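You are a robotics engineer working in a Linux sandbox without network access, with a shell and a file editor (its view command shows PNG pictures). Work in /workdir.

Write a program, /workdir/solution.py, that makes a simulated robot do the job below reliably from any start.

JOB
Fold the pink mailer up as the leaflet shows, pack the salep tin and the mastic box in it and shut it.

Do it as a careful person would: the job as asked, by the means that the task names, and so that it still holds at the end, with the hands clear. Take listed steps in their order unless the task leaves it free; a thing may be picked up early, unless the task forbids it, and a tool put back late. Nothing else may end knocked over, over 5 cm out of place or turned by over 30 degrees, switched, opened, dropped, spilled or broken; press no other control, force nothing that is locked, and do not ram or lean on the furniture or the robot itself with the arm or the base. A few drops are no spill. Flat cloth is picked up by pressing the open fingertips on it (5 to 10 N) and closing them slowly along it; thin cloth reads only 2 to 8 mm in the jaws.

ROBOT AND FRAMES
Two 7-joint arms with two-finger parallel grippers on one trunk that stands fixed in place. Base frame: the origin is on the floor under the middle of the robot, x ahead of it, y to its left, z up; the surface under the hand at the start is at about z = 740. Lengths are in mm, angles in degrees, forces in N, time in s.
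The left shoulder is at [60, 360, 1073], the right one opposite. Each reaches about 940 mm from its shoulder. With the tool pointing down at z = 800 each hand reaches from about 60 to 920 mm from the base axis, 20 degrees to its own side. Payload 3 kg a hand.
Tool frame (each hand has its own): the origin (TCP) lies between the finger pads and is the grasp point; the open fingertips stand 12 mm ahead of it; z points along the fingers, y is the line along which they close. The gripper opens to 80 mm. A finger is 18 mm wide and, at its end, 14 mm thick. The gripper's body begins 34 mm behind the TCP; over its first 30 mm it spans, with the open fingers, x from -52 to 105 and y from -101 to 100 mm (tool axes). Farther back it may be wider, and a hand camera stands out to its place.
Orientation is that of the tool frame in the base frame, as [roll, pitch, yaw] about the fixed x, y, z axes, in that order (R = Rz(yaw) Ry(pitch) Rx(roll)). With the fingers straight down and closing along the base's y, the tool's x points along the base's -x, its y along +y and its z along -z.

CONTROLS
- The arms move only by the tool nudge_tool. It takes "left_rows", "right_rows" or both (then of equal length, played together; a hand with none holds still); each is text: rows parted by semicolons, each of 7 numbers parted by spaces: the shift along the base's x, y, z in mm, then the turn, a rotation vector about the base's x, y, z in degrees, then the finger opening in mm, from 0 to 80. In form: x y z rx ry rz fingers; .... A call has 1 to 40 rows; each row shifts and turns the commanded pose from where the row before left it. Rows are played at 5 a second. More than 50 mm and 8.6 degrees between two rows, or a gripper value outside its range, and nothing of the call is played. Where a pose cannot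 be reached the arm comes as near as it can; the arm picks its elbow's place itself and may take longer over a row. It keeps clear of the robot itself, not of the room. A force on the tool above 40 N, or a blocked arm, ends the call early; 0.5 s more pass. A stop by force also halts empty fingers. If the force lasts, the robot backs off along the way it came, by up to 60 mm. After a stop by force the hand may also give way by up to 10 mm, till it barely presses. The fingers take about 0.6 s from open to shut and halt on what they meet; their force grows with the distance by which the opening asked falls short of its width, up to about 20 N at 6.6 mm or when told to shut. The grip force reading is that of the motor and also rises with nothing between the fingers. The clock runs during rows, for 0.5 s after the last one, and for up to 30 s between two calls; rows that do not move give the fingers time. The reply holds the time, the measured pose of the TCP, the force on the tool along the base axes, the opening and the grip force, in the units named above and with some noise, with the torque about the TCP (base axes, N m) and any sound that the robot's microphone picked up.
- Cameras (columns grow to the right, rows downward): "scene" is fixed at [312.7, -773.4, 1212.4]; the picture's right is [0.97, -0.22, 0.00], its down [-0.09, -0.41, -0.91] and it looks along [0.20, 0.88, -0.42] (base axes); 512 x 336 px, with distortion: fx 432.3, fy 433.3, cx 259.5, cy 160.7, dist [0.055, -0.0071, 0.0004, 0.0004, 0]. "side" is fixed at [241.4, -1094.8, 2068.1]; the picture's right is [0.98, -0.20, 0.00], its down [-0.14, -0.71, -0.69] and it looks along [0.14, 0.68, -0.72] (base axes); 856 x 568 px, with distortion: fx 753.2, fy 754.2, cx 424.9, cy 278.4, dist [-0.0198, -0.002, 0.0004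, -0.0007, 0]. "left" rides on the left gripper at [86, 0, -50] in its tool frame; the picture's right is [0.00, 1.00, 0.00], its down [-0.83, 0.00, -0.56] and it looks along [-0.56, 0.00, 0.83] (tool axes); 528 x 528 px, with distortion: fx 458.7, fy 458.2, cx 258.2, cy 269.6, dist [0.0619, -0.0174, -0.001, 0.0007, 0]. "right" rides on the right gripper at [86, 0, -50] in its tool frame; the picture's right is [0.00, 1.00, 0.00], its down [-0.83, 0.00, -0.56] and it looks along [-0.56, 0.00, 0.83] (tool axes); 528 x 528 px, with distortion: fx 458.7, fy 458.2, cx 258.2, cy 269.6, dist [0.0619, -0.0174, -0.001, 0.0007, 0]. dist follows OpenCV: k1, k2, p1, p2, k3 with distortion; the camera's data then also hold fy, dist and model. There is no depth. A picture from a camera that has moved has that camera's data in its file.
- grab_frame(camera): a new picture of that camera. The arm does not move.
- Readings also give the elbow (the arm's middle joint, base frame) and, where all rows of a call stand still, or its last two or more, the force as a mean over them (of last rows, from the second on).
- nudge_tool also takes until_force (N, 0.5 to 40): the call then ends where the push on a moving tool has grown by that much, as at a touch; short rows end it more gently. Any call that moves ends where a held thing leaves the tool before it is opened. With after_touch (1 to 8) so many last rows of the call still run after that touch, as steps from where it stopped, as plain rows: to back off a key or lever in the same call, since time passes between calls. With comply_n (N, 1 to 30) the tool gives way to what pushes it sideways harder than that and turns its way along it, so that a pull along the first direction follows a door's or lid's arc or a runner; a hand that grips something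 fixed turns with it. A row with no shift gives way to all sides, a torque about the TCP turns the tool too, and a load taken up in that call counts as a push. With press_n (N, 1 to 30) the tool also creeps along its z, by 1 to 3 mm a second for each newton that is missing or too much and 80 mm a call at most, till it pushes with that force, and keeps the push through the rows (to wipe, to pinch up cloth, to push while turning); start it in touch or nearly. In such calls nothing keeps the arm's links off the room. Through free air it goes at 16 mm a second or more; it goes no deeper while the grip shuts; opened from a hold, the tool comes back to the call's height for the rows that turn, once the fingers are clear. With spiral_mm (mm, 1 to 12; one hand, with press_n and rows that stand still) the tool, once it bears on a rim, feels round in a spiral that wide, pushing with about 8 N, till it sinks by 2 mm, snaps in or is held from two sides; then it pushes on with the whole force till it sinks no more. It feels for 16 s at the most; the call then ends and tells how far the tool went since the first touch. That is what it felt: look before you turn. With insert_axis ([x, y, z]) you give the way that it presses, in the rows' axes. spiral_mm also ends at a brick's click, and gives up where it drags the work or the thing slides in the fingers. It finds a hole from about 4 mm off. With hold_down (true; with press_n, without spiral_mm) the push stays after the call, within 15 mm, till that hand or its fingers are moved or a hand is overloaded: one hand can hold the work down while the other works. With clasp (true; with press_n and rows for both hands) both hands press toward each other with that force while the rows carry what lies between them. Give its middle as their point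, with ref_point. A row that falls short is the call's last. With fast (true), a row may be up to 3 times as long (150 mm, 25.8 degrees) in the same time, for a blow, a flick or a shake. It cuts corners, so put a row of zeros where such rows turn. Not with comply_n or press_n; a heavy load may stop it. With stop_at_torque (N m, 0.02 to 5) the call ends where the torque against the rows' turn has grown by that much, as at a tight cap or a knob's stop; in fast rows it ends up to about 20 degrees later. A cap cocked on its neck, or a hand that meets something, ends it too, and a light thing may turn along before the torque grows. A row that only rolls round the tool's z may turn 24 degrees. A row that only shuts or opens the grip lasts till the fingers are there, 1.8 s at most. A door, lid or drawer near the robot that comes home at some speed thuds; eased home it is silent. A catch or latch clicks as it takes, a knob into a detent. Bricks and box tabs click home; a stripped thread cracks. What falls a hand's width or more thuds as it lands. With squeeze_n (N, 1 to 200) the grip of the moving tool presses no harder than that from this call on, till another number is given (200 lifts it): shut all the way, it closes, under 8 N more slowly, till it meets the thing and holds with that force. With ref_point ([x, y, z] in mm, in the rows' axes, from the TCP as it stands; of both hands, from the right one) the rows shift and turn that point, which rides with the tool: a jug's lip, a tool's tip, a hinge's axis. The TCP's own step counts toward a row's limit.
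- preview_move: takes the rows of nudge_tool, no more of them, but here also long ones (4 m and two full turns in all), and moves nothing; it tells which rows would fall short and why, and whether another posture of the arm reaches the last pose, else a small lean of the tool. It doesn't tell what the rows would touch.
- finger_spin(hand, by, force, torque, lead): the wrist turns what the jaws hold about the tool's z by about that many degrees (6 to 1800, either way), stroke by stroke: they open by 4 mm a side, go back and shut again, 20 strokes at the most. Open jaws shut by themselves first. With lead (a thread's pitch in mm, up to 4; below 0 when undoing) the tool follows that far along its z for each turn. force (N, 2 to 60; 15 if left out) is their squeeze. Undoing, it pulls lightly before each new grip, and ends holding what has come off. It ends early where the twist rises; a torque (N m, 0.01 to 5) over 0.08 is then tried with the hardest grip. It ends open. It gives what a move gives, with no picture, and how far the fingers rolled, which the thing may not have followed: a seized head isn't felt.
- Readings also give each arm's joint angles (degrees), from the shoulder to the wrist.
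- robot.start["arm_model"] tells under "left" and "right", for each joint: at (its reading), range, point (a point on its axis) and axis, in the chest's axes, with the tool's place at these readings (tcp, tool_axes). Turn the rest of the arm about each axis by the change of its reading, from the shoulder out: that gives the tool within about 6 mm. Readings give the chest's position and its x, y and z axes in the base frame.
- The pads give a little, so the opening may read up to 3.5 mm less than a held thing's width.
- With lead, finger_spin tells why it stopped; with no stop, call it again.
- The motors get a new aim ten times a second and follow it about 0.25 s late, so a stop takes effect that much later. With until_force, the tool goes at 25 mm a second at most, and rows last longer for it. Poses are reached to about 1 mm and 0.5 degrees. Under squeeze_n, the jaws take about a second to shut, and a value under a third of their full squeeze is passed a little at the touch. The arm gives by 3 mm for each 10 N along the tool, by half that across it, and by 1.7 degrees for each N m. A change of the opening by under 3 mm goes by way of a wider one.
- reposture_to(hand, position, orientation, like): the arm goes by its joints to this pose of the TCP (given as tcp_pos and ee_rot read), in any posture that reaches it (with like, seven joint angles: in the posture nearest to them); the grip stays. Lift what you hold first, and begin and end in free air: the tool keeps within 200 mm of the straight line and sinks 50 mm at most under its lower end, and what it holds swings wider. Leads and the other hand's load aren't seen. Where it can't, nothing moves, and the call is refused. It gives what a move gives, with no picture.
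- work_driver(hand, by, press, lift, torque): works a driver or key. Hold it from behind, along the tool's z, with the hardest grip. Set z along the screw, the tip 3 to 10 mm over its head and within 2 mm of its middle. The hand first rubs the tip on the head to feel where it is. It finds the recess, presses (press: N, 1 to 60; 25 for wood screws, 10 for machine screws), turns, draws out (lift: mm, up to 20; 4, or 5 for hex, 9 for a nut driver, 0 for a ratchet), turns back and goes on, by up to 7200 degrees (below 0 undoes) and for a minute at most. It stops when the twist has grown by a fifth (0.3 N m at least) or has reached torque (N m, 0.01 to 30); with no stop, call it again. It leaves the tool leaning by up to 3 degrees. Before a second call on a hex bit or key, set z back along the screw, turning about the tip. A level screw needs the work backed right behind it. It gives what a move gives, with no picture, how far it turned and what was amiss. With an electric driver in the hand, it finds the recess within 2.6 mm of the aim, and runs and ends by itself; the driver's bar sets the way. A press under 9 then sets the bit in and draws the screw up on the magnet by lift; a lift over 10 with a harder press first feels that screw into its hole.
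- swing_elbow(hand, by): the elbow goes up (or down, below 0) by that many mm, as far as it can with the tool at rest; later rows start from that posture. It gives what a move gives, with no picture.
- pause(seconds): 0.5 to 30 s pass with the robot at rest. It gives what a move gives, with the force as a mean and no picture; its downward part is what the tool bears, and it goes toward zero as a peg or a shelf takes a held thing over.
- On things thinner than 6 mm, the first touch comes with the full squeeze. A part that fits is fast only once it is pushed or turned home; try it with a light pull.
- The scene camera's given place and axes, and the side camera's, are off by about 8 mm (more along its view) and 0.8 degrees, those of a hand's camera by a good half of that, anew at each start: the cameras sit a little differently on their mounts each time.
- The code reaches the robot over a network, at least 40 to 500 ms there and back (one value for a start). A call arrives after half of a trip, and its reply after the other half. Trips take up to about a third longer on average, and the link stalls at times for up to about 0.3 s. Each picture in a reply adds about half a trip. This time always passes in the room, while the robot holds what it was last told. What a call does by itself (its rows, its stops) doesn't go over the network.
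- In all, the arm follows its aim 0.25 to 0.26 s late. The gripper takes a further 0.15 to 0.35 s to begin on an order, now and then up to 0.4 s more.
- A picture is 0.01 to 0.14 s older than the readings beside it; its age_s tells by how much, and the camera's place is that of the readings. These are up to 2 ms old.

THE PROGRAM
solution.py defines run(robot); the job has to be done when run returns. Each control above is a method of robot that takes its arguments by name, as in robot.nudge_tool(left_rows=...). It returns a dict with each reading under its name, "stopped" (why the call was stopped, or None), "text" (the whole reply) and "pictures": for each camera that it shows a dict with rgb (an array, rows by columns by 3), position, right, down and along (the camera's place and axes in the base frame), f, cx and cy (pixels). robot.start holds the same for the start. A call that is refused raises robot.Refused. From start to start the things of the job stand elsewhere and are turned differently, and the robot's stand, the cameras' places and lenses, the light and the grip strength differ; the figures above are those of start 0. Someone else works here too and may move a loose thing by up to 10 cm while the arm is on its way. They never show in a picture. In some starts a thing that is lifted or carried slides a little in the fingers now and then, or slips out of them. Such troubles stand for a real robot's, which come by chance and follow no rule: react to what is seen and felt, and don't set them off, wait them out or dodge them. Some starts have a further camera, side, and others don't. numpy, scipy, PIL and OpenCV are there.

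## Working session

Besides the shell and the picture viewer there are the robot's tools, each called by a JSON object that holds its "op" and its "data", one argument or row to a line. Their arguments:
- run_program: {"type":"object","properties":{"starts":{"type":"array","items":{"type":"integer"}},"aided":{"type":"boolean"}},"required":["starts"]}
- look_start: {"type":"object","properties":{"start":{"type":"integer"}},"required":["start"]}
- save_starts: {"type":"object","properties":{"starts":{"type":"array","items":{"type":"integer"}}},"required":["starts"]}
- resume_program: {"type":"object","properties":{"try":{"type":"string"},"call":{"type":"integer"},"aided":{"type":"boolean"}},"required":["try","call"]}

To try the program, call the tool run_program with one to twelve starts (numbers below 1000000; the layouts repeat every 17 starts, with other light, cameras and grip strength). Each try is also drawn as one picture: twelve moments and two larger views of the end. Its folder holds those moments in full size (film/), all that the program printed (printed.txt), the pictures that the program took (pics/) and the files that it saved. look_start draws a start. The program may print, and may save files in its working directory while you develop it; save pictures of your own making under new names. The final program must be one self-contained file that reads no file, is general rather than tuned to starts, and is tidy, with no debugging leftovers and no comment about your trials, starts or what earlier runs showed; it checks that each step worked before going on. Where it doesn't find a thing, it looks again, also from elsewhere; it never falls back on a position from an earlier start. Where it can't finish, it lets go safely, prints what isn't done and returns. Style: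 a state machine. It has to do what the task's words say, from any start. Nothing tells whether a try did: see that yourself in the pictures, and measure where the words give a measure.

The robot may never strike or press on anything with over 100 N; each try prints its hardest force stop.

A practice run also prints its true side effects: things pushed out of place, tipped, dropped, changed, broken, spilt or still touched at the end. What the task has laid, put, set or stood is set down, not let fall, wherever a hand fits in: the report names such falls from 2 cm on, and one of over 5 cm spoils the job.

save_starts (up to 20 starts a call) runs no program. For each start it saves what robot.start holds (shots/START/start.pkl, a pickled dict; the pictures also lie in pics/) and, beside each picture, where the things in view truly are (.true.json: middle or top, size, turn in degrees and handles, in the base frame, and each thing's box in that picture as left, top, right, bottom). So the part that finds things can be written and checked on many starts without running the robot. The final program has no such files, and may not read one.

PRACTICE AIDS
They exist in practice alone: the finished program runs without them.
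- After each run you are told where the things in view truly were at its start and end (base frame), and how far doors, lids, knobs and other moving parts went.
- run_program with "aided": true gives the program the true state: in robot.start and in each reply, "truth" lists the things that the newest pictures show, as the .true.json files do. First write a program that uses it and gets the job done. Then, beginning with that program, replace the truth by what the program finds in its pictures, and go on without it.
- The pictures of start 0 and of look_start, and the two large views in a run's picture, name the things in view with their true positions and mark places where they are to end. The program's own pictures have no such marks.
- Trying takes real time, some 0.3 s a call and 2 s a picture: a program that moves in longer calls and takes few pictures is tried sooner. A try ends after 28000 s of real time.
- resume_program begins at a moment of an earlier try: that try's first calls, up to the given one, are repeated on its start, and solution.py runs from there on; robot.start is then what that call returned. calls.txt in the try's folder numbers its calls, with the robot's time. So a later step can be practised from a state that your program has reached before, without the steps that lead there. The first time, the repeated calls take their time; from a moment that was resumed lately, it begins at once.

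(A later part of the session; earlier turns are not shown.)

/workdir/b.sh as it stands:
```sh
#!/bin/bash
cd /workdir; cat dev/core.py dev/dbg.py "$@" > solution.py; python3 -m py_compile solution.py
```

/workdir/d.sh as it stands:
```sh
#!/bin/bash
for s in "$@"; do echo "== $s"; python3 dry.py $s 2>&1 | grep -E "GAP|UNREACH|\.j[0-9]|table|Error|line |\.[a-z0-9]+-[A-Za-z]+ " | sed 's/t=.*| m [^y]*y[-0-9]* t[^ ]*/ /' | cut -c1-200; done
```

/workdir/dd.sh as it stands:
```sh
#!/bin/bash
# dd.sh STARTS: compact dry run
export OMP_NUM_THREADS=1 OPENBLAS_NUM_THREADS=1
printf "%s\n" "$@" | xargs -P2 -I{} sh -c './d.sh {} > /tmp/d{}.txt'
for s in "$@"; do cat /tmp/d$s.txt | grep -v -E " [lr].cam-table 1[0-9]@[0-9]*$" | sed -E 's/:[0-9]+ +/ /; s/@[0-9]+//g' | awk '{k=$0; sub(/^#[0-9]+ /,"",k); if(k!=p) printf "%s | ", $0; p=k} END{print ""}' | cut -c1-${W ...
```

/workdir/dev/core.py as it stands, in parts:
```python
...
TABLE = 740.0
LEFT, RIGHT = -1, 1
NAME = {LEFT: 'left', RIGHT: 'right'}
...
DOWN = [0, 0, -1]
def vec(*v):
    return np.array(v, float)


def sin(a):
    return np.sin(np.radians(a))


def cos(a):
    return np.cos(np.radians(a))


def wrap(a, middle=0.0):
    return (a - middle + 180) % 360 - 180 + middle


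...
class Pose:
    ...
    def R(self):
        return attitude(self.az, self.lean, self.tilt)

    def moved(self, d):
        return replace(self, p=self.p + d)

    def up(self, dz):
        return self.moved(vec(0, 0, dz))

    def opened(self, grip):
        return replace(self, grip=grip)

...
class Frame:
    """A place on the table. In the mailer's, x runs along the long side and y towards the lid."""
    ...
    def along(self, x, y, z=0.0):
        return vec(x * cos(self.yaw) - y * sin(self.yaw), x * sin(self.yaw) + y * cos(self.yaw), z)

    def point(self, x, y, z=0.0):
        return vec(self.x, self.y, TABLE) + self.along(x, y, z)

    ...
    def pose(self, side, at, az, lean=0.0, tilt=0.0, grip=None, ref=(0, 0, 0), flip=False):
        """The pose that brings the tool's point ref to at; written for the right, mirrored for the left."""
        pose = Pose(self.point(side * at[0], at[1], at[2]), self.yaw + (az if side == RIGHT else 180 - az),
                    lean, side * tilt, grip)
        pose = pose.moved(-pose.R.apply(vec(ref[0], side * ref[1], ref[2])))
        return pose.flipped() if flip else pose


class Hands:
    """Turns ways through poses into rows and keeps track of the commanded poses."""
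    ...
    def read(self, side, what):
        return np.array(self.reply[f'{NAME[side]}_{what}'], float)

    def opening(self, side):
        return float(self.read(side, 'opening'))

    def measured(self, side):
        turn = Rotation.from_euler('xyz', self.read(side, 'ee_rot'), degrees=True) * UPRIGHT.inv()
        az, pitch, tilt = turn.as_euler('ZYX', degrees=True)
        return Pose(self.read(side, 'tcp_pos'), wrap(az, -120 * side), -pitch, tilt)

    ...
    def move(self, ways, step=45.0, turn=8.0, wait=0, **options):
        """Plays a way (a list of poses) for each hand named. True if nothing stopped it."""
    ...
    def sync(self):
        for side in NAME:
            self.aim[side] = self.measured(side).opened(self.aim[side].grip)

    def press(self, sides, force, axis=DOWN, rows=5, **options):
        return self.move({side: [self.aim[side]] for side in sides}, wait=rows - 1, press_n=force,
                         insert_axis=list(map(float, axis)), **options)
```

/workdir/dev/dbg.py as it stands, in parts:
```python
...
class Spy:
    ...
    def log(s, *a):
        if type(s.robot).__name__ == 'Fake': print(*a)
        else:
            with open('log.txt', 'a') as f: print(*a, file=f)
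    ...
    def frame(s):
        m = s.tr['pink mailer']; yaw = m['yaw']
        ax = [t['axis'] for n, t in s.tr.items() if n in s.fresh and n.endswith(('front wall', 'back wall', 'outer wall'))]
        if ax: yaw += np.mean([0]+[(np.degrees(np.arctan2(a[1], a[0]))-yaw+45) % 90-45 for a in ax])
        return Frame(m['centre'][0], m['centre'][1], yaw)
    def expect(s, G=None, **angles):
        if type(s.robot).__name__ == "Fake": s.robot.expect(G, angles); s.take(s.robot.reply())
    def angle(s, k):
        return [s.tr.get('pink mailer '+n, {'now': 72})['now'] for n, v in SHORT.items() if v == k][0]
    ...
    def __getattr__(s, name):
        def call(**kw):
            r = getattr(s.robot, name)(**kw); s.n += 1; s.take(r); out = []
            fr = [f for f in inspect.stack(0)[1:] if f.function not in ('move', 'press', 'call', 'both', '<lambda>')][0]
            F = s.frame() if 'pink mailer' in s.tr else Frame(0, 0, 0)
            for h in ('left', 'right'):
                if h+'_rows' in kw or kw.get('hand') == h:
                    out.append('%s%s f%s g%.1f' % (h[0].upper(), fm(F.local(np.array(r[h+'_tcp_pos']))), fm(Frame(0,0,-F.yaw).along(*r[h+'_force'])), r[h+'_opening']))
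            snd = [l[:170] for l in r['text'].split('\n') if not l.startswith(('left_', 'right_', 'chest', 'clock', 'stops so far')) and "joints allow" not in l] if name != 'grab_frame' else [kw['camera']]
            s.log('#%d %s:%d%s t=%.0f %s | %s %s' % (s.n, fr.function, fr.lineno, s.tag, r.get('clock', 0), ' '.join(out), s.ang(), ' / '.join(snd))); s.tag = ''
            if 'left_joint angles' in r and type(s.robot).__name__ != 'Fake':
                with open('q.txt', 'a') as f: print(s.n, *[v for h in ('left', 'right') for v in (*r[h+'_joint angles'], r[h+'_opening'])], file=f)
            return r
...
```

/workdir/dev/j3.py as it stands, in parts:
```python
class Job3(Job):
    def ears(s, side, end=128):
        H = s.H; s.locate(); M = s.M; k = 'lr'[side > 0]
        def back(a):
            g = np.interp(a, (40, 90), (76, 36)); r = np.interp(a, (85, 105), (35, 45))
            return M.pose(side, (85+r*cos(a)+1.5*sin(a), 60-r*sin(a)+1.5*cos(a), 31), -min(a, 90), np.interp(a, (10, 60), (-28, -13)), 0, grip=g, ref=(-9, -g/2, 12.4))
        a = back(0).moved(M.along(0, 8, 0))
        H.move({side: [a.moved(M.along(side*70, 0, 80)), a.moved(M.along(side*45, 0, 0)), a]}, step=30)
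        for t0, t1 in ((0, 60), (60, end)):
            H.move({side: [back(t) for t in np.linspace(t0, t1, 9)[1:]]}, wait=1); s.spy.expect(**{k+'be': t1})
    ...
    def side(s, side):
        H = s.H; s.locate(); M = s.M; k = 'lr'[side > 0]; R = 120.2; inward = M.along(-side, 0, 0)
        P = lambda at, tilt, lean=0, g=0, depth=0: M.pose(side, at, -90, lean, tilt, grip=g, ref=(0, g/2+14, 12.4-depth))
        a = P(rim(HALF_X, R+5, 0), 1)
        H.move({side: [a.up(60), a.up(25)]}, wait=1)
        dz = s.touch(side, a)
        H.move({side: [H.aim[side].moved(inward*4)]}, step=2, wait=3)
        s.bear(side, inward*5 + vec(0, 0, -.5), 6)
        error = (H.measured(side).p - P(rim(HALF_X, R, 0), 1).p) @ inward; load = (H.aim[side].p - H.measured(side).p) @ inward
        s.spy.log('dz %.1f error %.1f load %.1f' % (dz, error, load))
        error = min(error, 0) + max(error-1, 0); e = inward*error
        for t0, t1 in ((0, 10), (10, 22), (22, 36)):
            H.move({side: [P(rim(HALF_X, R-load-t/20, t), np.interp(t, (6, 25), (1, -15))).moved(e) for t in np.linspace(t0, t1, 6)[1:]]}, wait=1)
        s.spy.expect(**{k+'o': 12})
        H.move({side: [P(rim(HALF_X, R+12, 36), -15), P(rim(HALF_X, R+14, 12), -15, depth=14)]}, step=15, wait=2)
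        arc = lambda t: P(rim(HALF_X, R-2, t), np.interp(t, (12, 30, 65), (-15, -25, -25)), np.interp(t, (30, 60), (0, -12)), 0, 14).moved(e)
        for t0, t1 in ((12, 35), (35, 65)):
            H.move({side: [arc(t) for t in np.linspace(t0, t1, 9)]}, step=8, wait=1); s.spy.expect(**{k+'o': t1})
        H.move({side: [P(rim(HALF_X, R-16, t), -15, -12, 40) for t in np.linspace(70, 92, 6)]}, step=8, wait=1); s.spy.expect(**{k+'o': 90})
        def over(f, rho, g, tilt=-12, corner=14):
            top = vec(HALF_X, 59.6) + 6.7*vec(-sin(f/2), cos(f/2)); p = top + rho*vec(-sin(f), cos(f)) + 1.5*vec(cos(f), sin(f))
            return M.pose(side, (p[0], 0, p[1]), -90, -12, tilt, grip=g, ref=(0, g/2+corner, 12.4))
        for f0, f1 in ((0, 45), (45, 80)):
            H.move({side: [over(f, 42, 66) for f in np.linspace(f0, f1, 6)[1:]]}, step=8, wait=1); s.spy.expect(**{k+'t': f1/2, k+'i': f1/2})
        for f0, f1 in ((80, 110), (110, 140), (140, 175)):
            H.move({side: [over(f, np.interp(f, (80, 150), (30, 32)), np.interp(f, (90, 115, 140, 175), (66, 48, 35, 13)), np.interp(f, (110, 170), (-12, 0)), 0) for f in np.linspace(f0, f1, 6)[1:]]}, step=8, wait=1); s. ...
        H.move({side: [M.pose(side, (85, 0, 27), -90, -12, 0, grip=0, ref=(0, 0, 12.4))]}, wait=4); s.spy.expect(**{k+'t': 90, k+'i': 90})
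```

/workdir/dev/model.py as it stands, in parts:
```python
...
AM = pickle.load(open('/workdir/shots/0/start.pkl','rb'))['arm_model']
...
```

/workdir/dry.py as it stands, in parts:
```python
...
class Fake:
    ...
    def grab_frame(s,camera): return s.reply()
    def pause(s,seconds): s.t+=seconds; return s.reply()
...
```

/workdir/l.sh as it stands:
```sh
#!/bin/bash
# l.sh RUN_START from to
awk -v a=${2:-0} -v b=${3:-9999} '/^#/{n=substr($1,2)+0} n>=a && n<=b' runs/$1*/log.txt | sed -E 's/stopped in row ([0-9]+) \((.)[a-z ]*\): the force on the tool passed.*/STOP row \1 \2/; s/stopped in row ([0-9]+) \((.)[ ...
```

```bash
cd /workdir; for s in 12 13 9; do W=165 ./l.sh 040_start$s | grep -v -E "park|touch|hold" | awk '!/bear/||/STOP/' | tail -n +3; done
```

```text
9 drag L[-111.8 -59.9 15.3] f[-0.8 -1.8 4.4] g0.3 R[112.7 61.3 15.2] f[1.1 -1.2 4.9] g0 | m 462 -149 y-94 
10 drag L[-122.2 -55.9 15.4] f[1.8 -1.0 5.5] g0.3 R[109.8 51.6 15.3] f[1.2 0.9 2.9] g0 | m 481 -100 y-115 
11 drag L[-128.2 -55.3 15.0] f[2.4 0.0 4.3] g0.3 R[112.0 36.8 15.2] f[0.4 1.0 4.1] g0 | m 501 -49 y-135 
12 drag L[-130.8 -56.6 15.0] f[1.9 0.3 5.9] g0.3 R[115.2 20.6 15.4] f[1.9 1.6 4.6] g0 | m 520 0 y-156 
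13 drag L[-130.9 -56.8 15.3] f[1.1 -0.7 5.2] g0.3 R[118.4 11.3 15.1] f[1.4 2.5 6.1] g0 | m 529 26 y-166 
14 drag L[-133.3 -58.1 122.8] f[-0.5 -0.5 -0.6] g0.3 R[120.7 9.8 123.3] f[-0.2 -0.4 -0.6] g0 | m 529 26 y-166 
#15 lift2:376 t=59 L[1.8 -126.0 143.6] f[-1.1 -0.0 0.3] g29.8 R[-1.9 -6.0 145.8] f[0.1 0.6 0.4] g70 | m 529 26 y-166 
#16 lift2:377 t=60 L[0.6 -127.4 37.9] f[0.7 0.1 -0.6] g29.8 R[-0.0 -7.9 40.0] f[0.5 -0.6 0.3] g70 | m 529 26 y-166 
24 engage L[2.5 -123.3 12.7] f[0.4 -4.5 6.9] g29 | m 529 27 y-166 
error -0.8 load 2.3
#28 lift2:382 t=81 L[2.1 -122.2 25.3] f[-0.4 -4.1 -1.9] g30.1 R[-1.0 -7.1 17.5] f[2.2 3.3 19.7] g70 | F=10 | m 529 27 y-166 
#29 lift2:382 t=83 L[1.5 -116.8 37.2] f[0.6 1.0 -0.3] g30.1 R[-1.0 -7.1 17.5] f[2.3 2.0 19.9] g70 | m 529 27 y-166 
#30 lift2:382 t=85 L[2.0 -105.9 43.4] f[-0.2 -0.1 1.0] g30.1 R[-1.0 -7.2 17.5] f[2.0 1.7 19.4] g70 | m 529 27 y-166 
#31 lift2:382 t=87 L[2.1 -79.4 55.4] f[-0.2 -0.4 -0.3] g30.1 R[-1.0 -7.2 17.5] f[1.7 1.8 18.8] g70 | m 529 27 y-166 
#32 lift2:383 t=88 L[2.4 -128.1 41.8] f[-0.5 -0.6 0.3] g30 | m 529 27 y-166 
#33 lift2:384 t=90 R[-0.5 -6.3 46.3] f[0.7 1.0 -0.3] g70 | m 529 27 y-166 
9 drag L[-113.2 -62.3 15.4] f[-0.2 -1.3 5.1] g0.1 R[111.9 63.3 15.3] f[0.7 -0.5 4.1] g0 | m 570 213 y-97 
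10 drag L[-110.4 -51.1 15.2] f[-0.1 -1.8 3.9] g0.1 R[122.5 57.2 15.4] f[-1.5 2.4 5.8] g0 | m 572 150 y-128 
11 drag L[-110.5 -31.0 15.4] f[0.1 0.4 3.8] g0.1 R[130.7 55.1 15.2] f[-2.3 0.2 2.4] g0 | m 575 88 y-159 
12 drag L[-111.7 -23.4 15.1] f[1.6 -1.6 5.7] g0.1 R[132.0 55.1 15.4] f[-1.9 -0.4 3.4] g0 | m 577 68 y-169 
13 drag L[-111.6 -23.2 123.7] f[0.5 -0.3 -0.3] g0.1 R[132.2 54.6 124.2] f[0.8 -0.3 0.6] g0 | m 577 68 y-169 
#14 lift2:376 t=47 L[-0.4 -128.3 142.7] f[0.3 -1.3 0.4] g30.0 R[0.1 -7.9 145.2] f[0.2 -0.2 -0.4] g70 | m 577 68 y-169 
#15 lift2:377 t=48 L[-1.6 -128.0 37.9] f[0.1 -0.0 1.1] g30.0 R[-0.2 -5.9 38.5] f[-0.4 0.2 0.2] g70 | m 577 68 y-169 
25 engage L[0.3 -123.9 12.4] f[0.5 -1.7 3.0] g29 | m 578 68 y-169 
error -0.1 load 3.7
#31 lift2:382 t=75 L[1.9 -122.4 25.1] f[0.1 -8.4 -1.5] g29.6 R[0.3 -6.5 17.6] f[-0.9 2.8 16.8] g69 | F=12 | m 578 68 y-169 
#32 lift2:382 t=77 L[1.2 -116.8 36.8] f[0.1 0.2 0.0] g29.9 R[0.4 -6.3 17.6] f[0.1 3.5 17.5] g69 | m 578 68 y-169 
#33 lift2:382 t=79 L[1.1 -107.0 44.2] f[-0.0 -0.5 -0.9] g29.9 R[0.4 -6.3 17.6] f[-0.3 3.6 18.1] g69 | m 578 68 y-169 
#34 lift2:382 t=81 L[1.4 -79.4 56.7] f[-0.1 -0.4 -0.2] g29.9 R[0.3 -6.4 17.6] f[-0.6 3.7 18.0] g69 | m 578 68 y-169 
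#35 lift2:383 t=82 L[1.5 -129.8 42.2] f[-0.3 -0.0 -0.1] g29 | m 578 68 y-169 
#36 lift2:384 t=84 R[0.1 -5.8 43.7] f[0.5 -0.7 -0.4] g69 | m 577 68 y-169 
9 drag L[-112.3 62.0 15.5] f[-1.7 -1.2 4.4] g0.0 R[113.3 -61.2 15.6] f[-1.1 -1.4 4.2] g0 | m 505 -98 y-55 
10 drag L[-123.1 56.1 15.2] f[1.3 0.9 2.9] g0.0 R[116.8 -38.3 15.1] f[-1.3 -2.0 5.0] g0 | m 530 -63 y-11 
11 drag L[-123.2 56.0 15.4] f[1.2 0.5 3.6] g0.0 R[117.0 -37.2 15.1] f[-1.6 -2.9 5.9] g0 | m 532 -60 y-8 
12 drag L[-123.2 55.5 122.9] f[0.3 -0.3 -0.1] g0.0 R[117.2 -37.1 124.3] f[1.2 -0.4 -0.5] g0 | m 532 -60 y-8 
#13 lift2:376 t=36 L[-0.6 -7.4 147.5] f[-1.1 -1.2 0.3] g69.9 R[0.1 -128.1 142.4] f[-0.0 -0.6 0.1] g30 | m 532 -60 y-8 
#14 lift2:377 t=37 L[0.6 -5.9 39.7] f[0.7 -0.7 0.2] g69.9 R[-0.1 -127.2 37.5] f[0.7 -0.3 0.4] g30 | m 532 -60 y-8 
20 engage R[0.1 -123.9 12.3] f[-0.1 -3.0 2.6] g30 | m 532 -60 y-8 
error 0.2 load 2.5
#24 lift2:382 t=54 L[1.1 -6.7 17.6] f[-0.4 3.6 17.0] g69.9 R[-0.8 -122.3 24.0] f[0.5 -9.5 -0.3] g30 | F=12 | m 532 -60 y-8 
#25 lift2:382 t=56 L[1.3 -7.2 17.7] f[0.4 5.1 16.0] g69.9 R[0.1 -116.6 36.8] f[0.4 -0.1 -0.7] g30 | F=2 | m 532 -59 y-8 
#26 lift2:382 t=58 L[1.3 -7.3 17.7] f[-0.8 3.7 16.7] g69.9 R[0.0 -107.4 44.1] f[0.2 -0.4 -1.0] g30 | F=2 | m 532 -59 y-8 
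#27 lift2:382 t=60 L[1.3 -7.3 17.7] f[-0.3 3.0 16.8] g69.9 R[0.2 -80.1 55.5] f[-0.5 0.7 -0.2] g30 | F=2 | m 532 -59 y-8 
#28 lift2:383 t=61 R[-0.3 -130.2 42.0] f[-0.2 -0.6 1.1] g30 | F=2 | m 532 -59 y-8 
#29 lift2:384 t=62 L[0.8 -8.2 43.9] f[-0.1 0.2 -0.4] g69 | F=2 | m 532 -59 y-8 
```

```bash
cd /workdir; grep "^#66" runs/038_start14/log.txt | cut -c100-; awk '$1>=64 && $1<=66' runs/038_start14/q.txt; awk '$1>=61 && $1<=63' runs/038_start15/q.txt; python3 -c "
import sys; sys.path.insert(0,'dev')
from model import *
print(AM['right']['range'])"
```

```text
 t0 right hand out of reach, approached as far as the arm can: row 21 (row 21: joint 1, 2 at its end (1 is at the shoulder); short by 7.0 mm and 2.0 degrees)
64 14.7 53.2 28.1 102.4 9.2 13.6 -69.6 69.7 133.7 -57.8 -124.1 117.6 -51.8 34.5 40.1 2.2
65 -19.6 -10.1 24.3 150.6 6.9 38.9 -121.0 69.6 133.7 -57.7 -124.1 117.8 -51.8 34.3 40.4 2.4
66 -19.6 -10.0 24.3 150.5 6.7 38.9 -120.8 69.6 163.7 -98.5 -88.7 65.1 -99.7 86.5 -28.4 2.2
61 13.7 50.4 30.6 112.0 4.2 5.9 -62.0 70.3 21.4 28.2 -5.8 127.5 48.2 27.5 -28.4 2.4
62 -29.0 -10.9 34.0 151.0 10.3 38.5 -123.7 70.3 21.5 28.1 -5.9 127.6 48.1 27.3 -28.2 2.4
63 -29.0 -10.9 34.0 150.9 10.2 38.5 -123.6 70.3 28.7 58.0 -4.2 70.8 3.9 49.6 -65.9 2.4
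[[-164.0, 164.0], [-99.0, 99.0], [-164.0, 164.0], [6.0, 174.0], [-164.0, 164.0], [-33.0, 179.0], [-209.0, 119.0]]
```

```bash
cd /workdir; cat > dev/job.py <<'E'
INNER, OUTER = (-9, 0, 12.4), (9, 0, 12.4)
HALF_Y, HALF_X, WALL, BACK, LID, TUCK, STRIP = 56.6, 88.3, 57.6, 57.8, 109.8, 51.3, 120.2
KEY = {LEFT: 'l', RIGHT: 'r'}

class Failed(Exception): pass

def rim(crease, radius, angle, y=0, face=1.5):
    """A point of a flap's underside."""
    return (crease + radius*cos(angle) + face*sin(angle), y, 1.5 + radius*sin(angle) - face*cos(angle))

def between(a, b, k):
    return Frame(a.x+(b.x-a.x)*k, a.y+(b.y-a.y)*k, a.yaw+wrap(b.yaw-a.yaw)*k)

class Job:
    def __init__(s, robot, lead=None):
        s.spy = Spy(robot); s.H = Hands(s.spy); M = s.spy.frame()
        s.cx = float(np.clip(M.x, 530, 600)); s.lead = lead or (RIGHT if cos(M.yaw) < 0 else LEFT)
    def locate(s):
        s.M = s.spy.frame(); s.G = Frame(s.M.x, s.M.y, s.M.yaw+90*s.lead)
    def rest(s, side): return Pose(vec(540, -330*side, TABLE+230), -90*side, grip=None)
    def go(s, ways, **kw):
        if not s.H.move(ways, **kw): raise Failed('stopped')
    def park(s):
        H = s.H
        for name in ('salep tin', 'mastic box'):
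            t = s.spy.tr[name]; x, y, _ = t['centre']; side = LEFT if y > 0 else RIGHT
            if np.hypot(x-s.cx, y) > 370: continue
            az = min((t['yaw'], t['yaw']+180), key=lambda a: abs(wrap(a+90*side)))
            a = Pose(vec(x, y, TABLE+17), az, grip=80); b = Pose(vec(s.cx, -380*side, TABLE+17.5), 0 if abs(wrap(az)) < 90 else 180, grip=0)
            H.move({side: [a.up(150), a.up(30)], -side: [s.rest(-side)]}); H.move({side: [a]}, step=10)
            H.move({side: [a.opened(0)]}, wait=3)
            H.move({side: [a.opened(0).up(50), b.up(50), b.up(8), b]}, step=30, wait=1)
            H.move({side: [b.opened(80)]}, wait=2); H.move({side: [b.opened(80).up(120)]})
    def bear(s, side, push, tries=9):
        H = s.H
        for i in range(tries):
            miss = push + H.read(side, 'force')
            if np.linalg.norm(miss) < 1.5+.05*np.linalg.norm(push) or s.spy.fake: return True
            d = miss*.35
            s.go({side: [H.aim[side].moved(d*min(1, 4/np.linalg.norm(d)))]}, step=1.5, wait=3)
        return False
    def hold(s, side, pose, force, sideways=vec(0, 0, 0)):
        s.go({side: [pose.up(17), pose.up(10), pose.up(6), pose.up(4), pose.up(2)]}, step=8, wait=3)
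        return s.bear(side, vec(0, 0, -force)+sideways)
    def touch(s, side, pose):
        H = s.H
        s.go({side: [pose.up(13), pose.up(6), pose.up(3), pose.up(1), pose.up(-.5)]}, step=12, wait=3)
        for i in range(6):
            if H.read(side, 'force')[2] > 1.5 or s.spy.fake: break
            s.go({side: [H.aim[side].up(-1)]}, wait=3)
    def drag(s, step=3.0, force=5):
        H = s.H; goal = Frame(s.cx, 50*s.lead, 90+90*s.lead)
        for i in range(3):
            s.locate(); M = s.M
            if abs(wrap(goal.yaw-M.yaw)) < 10 and abs(goal.x-M.x) < 25 and abs(goal.y-M.y) < 40: return
            spot = max(((x, y) for x in (-112, 112) for y in (-55, 55)), key=lambda p: min(F.along(*p)[1] for F in (M, goal)))
            def at(k, side):
                F = between(M, goal, k); d = -side*F.along(*spot)
                return Pose(F.point(0, 0, 15.4)+d, np.degrees(np.arctan2(d[1], d[0])), grip=0)
            s.go({h: [at(0, h).up(120)] for h in NAME}); H.sync()
            s.go({h: [at(0, h).up(15), at(0, h).up(6), at(0, h).up(2)] for h in NAME}, step=25, wait=2)
            H.press(NAME, force, rows=6)
            length = max(sum(np.linalg.norm(at(k+.1, h).p-at(k, h).p) for k in np.arange(0, 1.1, .1)) for h in NAME)
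            ks = np.linspace(0, 1.12, int(length/step)+2)[1:]
            s.go({h: [replace(at(k, h), p=vec(*at(k, h).p[:2], H.aim[h].p[2])) for k in ks] for h in NAME}, press_n=force, insert_axis=DOWN)
            s.spy.expect(goal)
            s.go({h: [H.aim[h].up(4), H.aim[h].up(25), H.aim[h].up(110)] for h in NAME}); H.sync()
    def pry(s, side, P, radius, force, inward):
        """The finger stands on the table beside an edge: presses against it. Gives where it is and the spring's way."""
        H = s.H
        s.go({side: [H.aim[side].moved(inward*4.5)]}, step=2, wait=3)
        s.bear(side, inward*force + vec(0, 0, -.5), 7)
        if -H.read(side, 'force') @ inward < force*.6 and not s.spy.fake: raise Failed('no edge')
        error = (H.measured(side).p - P(0, radius).p) @ inward; load = (H.aim[side].p - H.measured(side).p) @ inward
        s.spy.log('error %.1f load %.1f' % (error, load))
        return inward*(min(error, 0) + max(error-1, 0)), load
    def lift(s, side, crease, radius, back, force=8.5):
        H = s.H; G = s.G; inward = G.along(-side, 0, 0)
        P = lambda t, r: G.pose(side, rim(crease, r, t, 30), 90, 0, -1, grip=0, ref=(0, -14, 12.4))
        hold = G.pose(-side, (back-crease, 22, 0), 0, -27, 3, grip=80, ref=(9, -47, 12.4)); at = P(0, radius+5)
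        s.go({side: [at.up(130)], -side: [hold.up(130)]}); H.sync()
        s.go({side: [at.up(25)], -side: [hold.up(25)]}, wait=1)
        s.touch(side, at); s.hold(-side, hold, 18, -3.5*inward)
        e, load = s.pry(side, P, radius, force, inward)
        s.go({side: [P(t, radius-load).moved(e) for t in np.arange(4, 41, 4)]+[P(t, radius-np.interp(t, (40, 60), (load, 10))).moved(e) for t in np.arange(44, 61, 4)]}, wait=1)
        s.go({side: [P(50, radius-6), P(40, radius+2), P(40, radius+22)]}, step=15)
        s.go({-side: [hold.up(4), hold.up(30)]}, step=15)
    def over(s, side, crease, radius, back, start, end, dwell):
        H = s.H; G = s.G; inward = G.along(-side, 0, 0)
        P = lambda t, r, lean=-25: G.pose(side, rim(crease, r, t), 0, lean, grip=30, ref=INNER)
        hold = G.pose(-side, (back-crease, 0, 0), 0, -25, grip=70, ref=OUTER); a = P(start, radius-8).moved(-20*inward)
        s.go({side: [a.up(40).moved(-15*inward)], -side: [hold.up(25)]})
        s.go({side: [a]}, wait=1); s.hold(-side, hold, 16, -2*inward)
        s.go({side: [P(t, radius-10) for t in np.linspace(start, end, 20)]}, step=8, wait=2)
        if dwell: s.spy.pause(seconds=dwell)
        s.go({side: [P(t, radius-10, -20) for t in np.linspace(end, end/2-5, 5)[1:]]+[P(end/2-5, radius-10, -20).moved(vec(0, 0, 50)-20*inward)]}, step=18)
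        s.go({-side: [hold.up(4), hold.up(30), hold.up(100)]})
    def front(s):
        s.locate(); s.lift(-s.lead, HALF_Y, WALL, 68); s.spy.expect(F=25)
        if s.spy.angle('F') < 15: raise Failed('front')
        s.locate(); s.over(-s.lead, HALF_Y, WALL, 125, 20, 148, 30); s.spy.expect(F=84)
    def back(s):
        H = s.H; t = s.lead; cr = HALF_Y+BACK+LID
        s.locate(); s.lift(t, cr, TUCK, 80); s.spy.expect(T=25)
        s.locate(); s.over(t, cr, TUCK, 95, 21, 120, 0); s.spy.expect(T=62)
        s.go({-t: [s.rest(-t)]})
        s.locate(); M = s.M
        def grip(M, b, tau, g=0):
            p = vec(HALF_Y, 1.5) + (BACK+LID)*vec(cos(b), sin(b)) + (TUCK-3.6)*vec(cos(tau), sin(tau))
            return Frame(M.x, M.y, M.yaw+90*t).pose(t, (p[0], 28, p[1]), 90, 0, 90-tau, grip=g, flip=True)
        a = grip(M, 0, 66, 40)
        s.go({t: [a.moved(a.R.apply([0, 0, -45]))]}); s.go({t: [a]}, step=15, wait=1); s.go({t: [a.opened(0)]}, wait=3)
        if H.opening(t) < 1.5 and not s.spy.fake: raise Failed('tuck')
        goal = Frame(float(np.clip(s.cx-80, 490, 520)), -60*t, 270)
        s.go({t: [grip(between(M, goal, k), 0, 66+26*min(1, 3*k)).up(5) for k in np.linspace(0, 1, 18)]+[grip(goal, 0, 92)]}, step=25, wait=1); s.spy.expect(goal, T=92)
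        s.M = goal; s.hold_strip(-t)
        tau = lambda b: np.interp(b, (0, 80, 148), (92, 92, 122))
        s.go({t: [grip(goal, b, tau(b)) for b in np.linspace(0, 153, 28)[1:]]}, step=20, wait=1); s.spy.expect(B=145, T=-25)
        s.spy.pause(seconds=30)
        s.go({t: [grip(goal, b, tau(b)-8) for b in np.linspace(153, 86, 8)[1:]]}, step=25, wait=1); s.spy.expect(B=83, T=0, LID=4)
        s.go({t: [H.aim[t].opened(50)]}, wait=2)
        s.go({t: [H.aim[t].up(40), H.aim[t].up(40).moved(vec(0, -200*t, 0)), s.rest(t)]})
    def hold_strip(s, side):
        strip = s.M.pose(side, (188, 0, 0), 0, -20, grip=70, ref=OUTER)
        s.go({side: [strip.up(100), strip.up(25)]}, wait=1); s.hold(side, strip, 16)
E
python3 - <<'E'
s=open('/workdir/dev/j3.py').read().replace('class Job3(Job):\n','').replace('H.move(','s.go(')
open('/workdir/dev/job.py','a').write(s)
E
cat > dev/x1.py <<'E'
def run(robot):
    J = Job(robot); H = J.H
    try:
        J.park(); J.drag(); J.front(); J.back(); t = J.lead; J.ears(t); J.side(t)
        J.spy.grab_frame(camera='scene'); J.spy.grab_frame(camera=NAME[t])
        H.move({t: [H.aim[t].opened(30)]}, wait=3); H.move({t: [H.aim[t].up(80)]}, wait=5)
        J.spy.grab_frame(camera='scene'); J.spy.grab_frame(camera=NAME[t])
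    except Failed as e: J.spy.log('FAILED', e)
E
sed -i "s/f.function not in ('move', 'press', 'call', 'both', '<lambda>')/f.function not in ('move', 'go', 'press', 'call', 'both', '<lambda>')/" dev/dbg.py
./b.sh dev/job.py dev/x1.py; W=900 ./dd.sh 15 9
```

```text
== 15 | #16 hold r.cam-table 9 | #18 lift GAP -19 l.hub/r.hub | #28 lift GAP -18 l.slab/r.slab | #31 hold l.cam-table 9 |   File "/workdir/dry.py", line 52, in <module> |   File "solution.py", line 368, in run |   File "solution.py", line 347, in side | TypeError: must be real number, not NoneType | 
== 9 | #16 hold l.cam-table 9 | #18 lift GAP -36 r.hub/l.hub | #19 lift GAP -30 r.hub/l.hub | #24 over GAP -25 l.hub/r.hub | #26 over GAP -24 l.hub/r.hub | #28 lift GAP -20 l.hub/r.hub | #31 hold r.cam-table 9 |   File "/workdir/dry.py", line 52, in <module> |   File "solution.py", line 368, in run |   File "solution.py", line 347, in side | TypeError: must be real number, not NoneType | 
```

```bash
cd /workdir; python3 - <<'E'
s=open('dev/job.py').read()
s=s.replace("s.go({side: [at.up(130)], -side: [hold.up(130)]}); H.sync()","s.go({side: [at.up(110)]}); s.go({-side: [hold.up(110)]}); H.sync()")
a=s.index("        dz = s.touch(side, a)"); b=s.index("        for t0, t1 in ((0, 10)")
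s=s[:a]+"        s.touch(side, a); e, load = s.pry(side, lambda t, r: P(rim(HALF_X, r, t), 1), R, 5, inward)\n"+s[b:]
open('dev/job.py','w').write(s)
E
./b.sh dev/job.py dev/x1.py; W=900 ./dd.sh 15 9
```

```text
== 15 | #17 hold r.cam-table 9 | #19 lift GAP -19 l.hub/r.hub | #33 hold l.cam-table 9 | 
== 9 | #17 hold l.cam-table 9 | #19 lift GAP -36 l.hub/r.hub | #20 lift GAP -30 l.hub/r.hub | #25 over GAP -25 l.hub/r.hub | #27 over GAP -24 l.hub/r.hub | #33 hold r.cam-table 9 | 
```

{"op": "run_program", "data": {
  "starts": [15,9],
  "aided": true
}}

```text
start 15: the program ran to its end; ended at 67 s after 32 calls; force stops 0; side effects: none; picture: runs/041_start15/film.png
truly, at the start (base frame, mm): pink mailer middle [599.0, 77.0, 741.0], turned 180.0 degrees; salep tin middle [537.0, 322.0, 748.0], turned 17.0 degrees; pink mailer inside top [599.0, 73.0, 743.0], turned 180.0 degrees; mastic box middle [590.0, -238.0, 748.0], turned 162.0 degrees; pink mailer tuck flap middle [598.0, -173.0, 741.0], turned to -0.0 degrees (shut 90.0, open 0.0); pink mailer lid middle [598.0, -93.0, 741.0], turned to -0.0 degrees (shut 90.0, open 0.0); pink mailer right lid wing middle [500.0, -93.0, 741.0], turned to 0.0 degrees (shut 90.0, open 0.0); pink mailer back wall middle [599.0, -9.0, 741.0], turned to -0.0 degrees (shut 90.0, open 0.0); pink mailer left lid wing middle [697.0, -94.0, 741.0], turned to 0.0 degrees (shut 90.0, open 0.0); pink mailer right front ear middle [489.0, 161.0, 741.0], turned to -0.0 degrees (shut 90.0, open 0.0); pink mailer right back ear middle [489.0, -7.0, 741.0], turned to 0.0 degrees (shut 90.0, open 0.0); pink mailer front wall middle [599.0, 162.0, 741.0], turned to 0.0 degrees (shut 90.0, open 0.0); pink mailer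 left back ear middle [709.0, -8.0, 741.0], turned to 0.0 degrees (shut 90.0, open 0.0); pink mailer right outer wall middle [482.0, 77.0, 741.0], turned to -0.0 degrees (shut 90.0, open 0.0); pink mailer right wall top middle [449.0, 77.0, 741.0], turned to 0.0 degrees (shut 90.0, open 0.0); pink mailer right inner wall middle [417.0, 77.0, 741.0], turned to 0.0 degrees (shut 90.0, open 0.0)
truly, at the end (base frame, mm): pink mailer middle [599.0, 74.0, 741.0], turned 178.0 degrees; salep tin middle [598.0, 381.0, 748.0], turned 0.0 degrees; pink mailer inside top [599.0, 70.0, 743.0], turned 178.0 degrees; mastic box middle [599.0, -381.0, 748.0], turned 180.0 degrees; pink mailer front wall middle [602.0, 159.0, 742.0], turned to 0.0 degrees (shut 90.0, open 0.0); pink mailer back wall middle [596.0, -11.0, 742.0], turned to 0.0 degrees (shut 90.0, open 0.0); pink mailer right outer wall middle [482.0, 78.0, 742.0], turned to 0.6 degrees (shut 90.0, open 0.0); pink mailer left front ear middle [712.0, 155.0, 742.0], turned to 0.0 degrees (shut 90.0, open 0.0); pink mailer right back ear middle [487.0, -6.0, 742.0], turned to 0.6 degrees (shut 90.0, open 0.0); pink mailer right front ear middle [492.0, 162.0, 742.0], turned to 0.0 degrees (shut 90.0, open 0.0); pink mailer right wall top middle [450.0, 80.0, 742.0], turned to -0.0 degrees (shut 90.0, open 0.0); pink mailer left outer wall middle [717.0, 70.0, 742.0], turned to 0.0 degrees (shut 90.0, open 0.0); pink mailer right inner wall middle [418.0, 81.0, 743.0], turned to -0.0 degrees (shut 90.0, open 0.0); pink mailer left back ear middle [706.0, -14.0, 742.0], turned to 0.0 degrees (shut 90.0, open 0.0); pink mailer lid middle [593.0, -95.0, 742.0], turned to -0.0 degrees (shut 90.0, open 0.0); pink mailer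 left wall top middle [749.0, 69.0, 742.0], turned to -0.0 degrees (shut 90.0, open 0.0)
truly, parts that move: pink mailer tuck flap turns from 90 (shut) to 0 (open) degrees: -0 at the start, -0 to -0 on the way, -0 at the end; pink mailer lid turns from 90 (shut) to 0 (open) degrees: -0 at the start, -0 to -0 on the way, -0 at the end; pink mailer right lid wing turns from 90 (shut) to 0 (open) degrees: 0 at the start, 0 to 0 on the way, 0 at the end; pink mailer back wall turns from 90 (shut) to 0 (open) degrees: -0 at the start, -0 to -0 on the way, 0 at the end; pink mailer left lid wing turns from 90 (shut) to 0 (open) degrees: 0 at the start, 0 to 0 on the way, 0 at the end; pink mailer right front ear turns from 90 (shut) to 0 (open) degrees: -0 at the start, -0 to -0 on the way, 0 at the end; pink mailer right back ear turns from 90 (shut) to 0 (open) degrees: 0 at the start, 0 to 0.6 on the way, 0.6 at the end; pink mailer front wall turns from 90 (shut) to 0 (open) degrees: 0 at the start, 0 to 0 on the way, 0 at the end

start 9: the program ran to its end; ended at 71 s after 31 calls; force stops 0; side effects: none; picture: runs/041_start9/film.png
truly, at the start (base frame, mm): pink mailer middle [505.0, -98.0, 741.0], turned -55.0 degrees; salep tin middle [405.0, 304.0, 748.0], turned -161.0 degrees; pink mailer inside top [508.0, -96.0, 743.0], turned -55.0 degrees; mastic box middle [366.0, -429.0, 748.0], turned 97.0 degrees; pink mailer left lid wing middle [588.0, 80.0, 741.0], turned to 0.0 degrees (shut 90.0, open 0.0); pink mailer tuck flap middle [710.0, 45.0, 741.0], turned to -0.0 degrees (shut 90.0, open 0.0); pink mailer lid middle [644.0, -1.0, 741.0], turned to -0.0 degrees (shut 90.0, open 0.0); pink mailer left back ear middle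 [511.0, 40.0, 741.0], turned to 0.0 degrees (shut 90.0, open 0.0); pink mailer right inner wall middle [609.0, -247.0, 741.0], turned to 0.0 degrees (shut 90.0, open 0.0); pink mailer right wall top middle [591.0, -221.0, 741.0], turned to 0.0 degrees (shut 90.0, open 0.0); pink mailer right front ear middle [499.0, -236.0, 741.0], turned to -0.0 degrees (shut 90.0, open 0.0); pink mailer right outer wall middle [572.0, -195.0, 741.0], turned to -0.0 degrees (shut 90.0, open 0.0); pink mailer back wall middle [575.0, -49.0, 741.0], turned to -0.0 degrees (shut 90.0, open 0.0); pink mailer right lid wing middle [701.0, -81.0, 741.0], turned to 0.0 degrees (shut 90.0, open 0.0); pink mailer right back ear middle [637.0, -140.0, 741.0], turned to 0.0 degrees (shut 90.0, open 0.0); pink mailer left outer wall middle [438.0, -2.0, 741.0], turned to -0.0 degrees (shut 90.0, open 0.0)
truly, at the end (base frame, mm): pink mailer middle [532.0, -59.0, 741.0], turned -3.0 degrees; salep tin middle [529.0, 381.0, 748.0], turned -180.0 degrees; pink mailer inside top [532.0, -55.0, 743.0], turned -3.0 degrees; mastic box middle [366.0, -429.0, 748.0], turned 97.0 degrees; pink mailer front wall middle [527.0, -144.0, 744.0], turned to 5.1 degrees (shut 90.0, open 0.0); pink mailer back wall middle [537.0, 27.0, 742.0], turned to 0.0 degrees (shut 90.0, open 0.0); pink mailer left outer wall middle [415.0, -52.0, 742.0], turned to 0.1 degrees (shut 90.0, open 0.0); pink mailer right front ear middle [636.0, -149.0, 744.0], turned to 0.0 degrees (shut 90.0, open 0.0); pink mailer left back ear middle [427.0, 32.0, 742.0], turned to 0.1 degrees (shut 90.0, open 0.0); pink mailer left front ear middle [417.0, -136.0, 744.0], turned to 0.0 degrees (shut 90.0, open 0.0); pink mailer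 left wall top middle [382.0, -50.0, 742.0], turned to 0.4 degrees (shut 90.0, open 0.0); pink mailer right outer wall middle [649.0, -66.0, 741.0], turned to -0.0 degrees (shut 90.0, open 0.0); pink mailer left inner wall middle [351.0, -48.0, 742.0], turned to -0.0 degrees (shut 90.0, open 0.0); pink mailer right back ear middle [647.0, 19.0, 742.0], turned to 0.0 degrees (shut 90.0, open 0.0); pink mailer lid middle [542.0, 110.0, 742.0], turned to -0.0 degrees (shut 90.0, open 0.0); pink mailer right wall top middle [681.0, -68.0, 742.0], turned to 0.3 degrees (shut 90.0, open 0.0)
truly, parts that move: pink mailer left lid wing turns from 90 (shut) to 0 (open) degrees: 0 at the start, 0 to 0 on the way, 0 at the end; pink mailer tuck flap turns from 90 (shut) to 0 (open) degrees: -0 at the start, -0 to -0 on the way, -0 at the end; pink mailer lid turns from 90 (shut) to 0 (open) degrees: -0 at the start, -0 to -0 on the way, -0 at the end; pink mailer left back ear turns from 90 (shut) to 0 (open) degrees: 0 at the start, 0 to 0.1 on the way, 0.1 at the end; pink mailer right inner wall turns from 90 (shut) to 0 (open) degrees: 0 at the start, 0 to 0 on the way, -0 at the end; pink mailer right wall top turns from 90 (shut) to 0 (open) degrees: 0 at the start, 0 to 0.3 on the way, 0.3 at the end; pink mailer right front ear turns from 90 (shut) to 0 (open) degrees: -0 at the start, -0 to -0 on the way, 0 at the end; pink mailer right outer wall turns from 90 (shut) to 0 (open) degrees: -0 at the start, -0 to -0 on the way, -0 at the end
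```

```bash
cd /workdir; for s in 15 9; do W=165 ./l.sh 041_start$s | grep -v -E "park|touch|hold" | awk '!/bear|pry/||/STOP/' | sed -E 's/^#([0-9]+) ([a-z_0-9]+):[0-9]+ t=[0-9]+/\1 \2/' | grep -v -E " f\[-?[01]\.. -?[01]\.. -?[01]\..\] g[0-9]+ \|" ; done
```

```text
error 4.5 load 2.4
FAILED front
9 drag L[-111.9 54.5 15.2] f[-1.9 -0.8 5.4] g0.0 R[113.2 -54.9 15.2] f[-0.1 -1.4 6.5] g0 | m 505 -98 y-55 
10 drag L[-117.9 51.3 15.3] f[2.8 0.0 3.3] g0.0 R[120.0 -29.6 15.3] f[-0.9 -1.2 6.0] g0 | m 518 -74 y-24 
11 drag L[-121.8 48.1 15.2] f[-1.0 2.7 7.1] g0.0 R[121.1 -15.4 15.3] f[-1.3 -1.3 4.0] g0 | m 532 -61 y-5 
error 2.9 load 4.2
FAILED front
```

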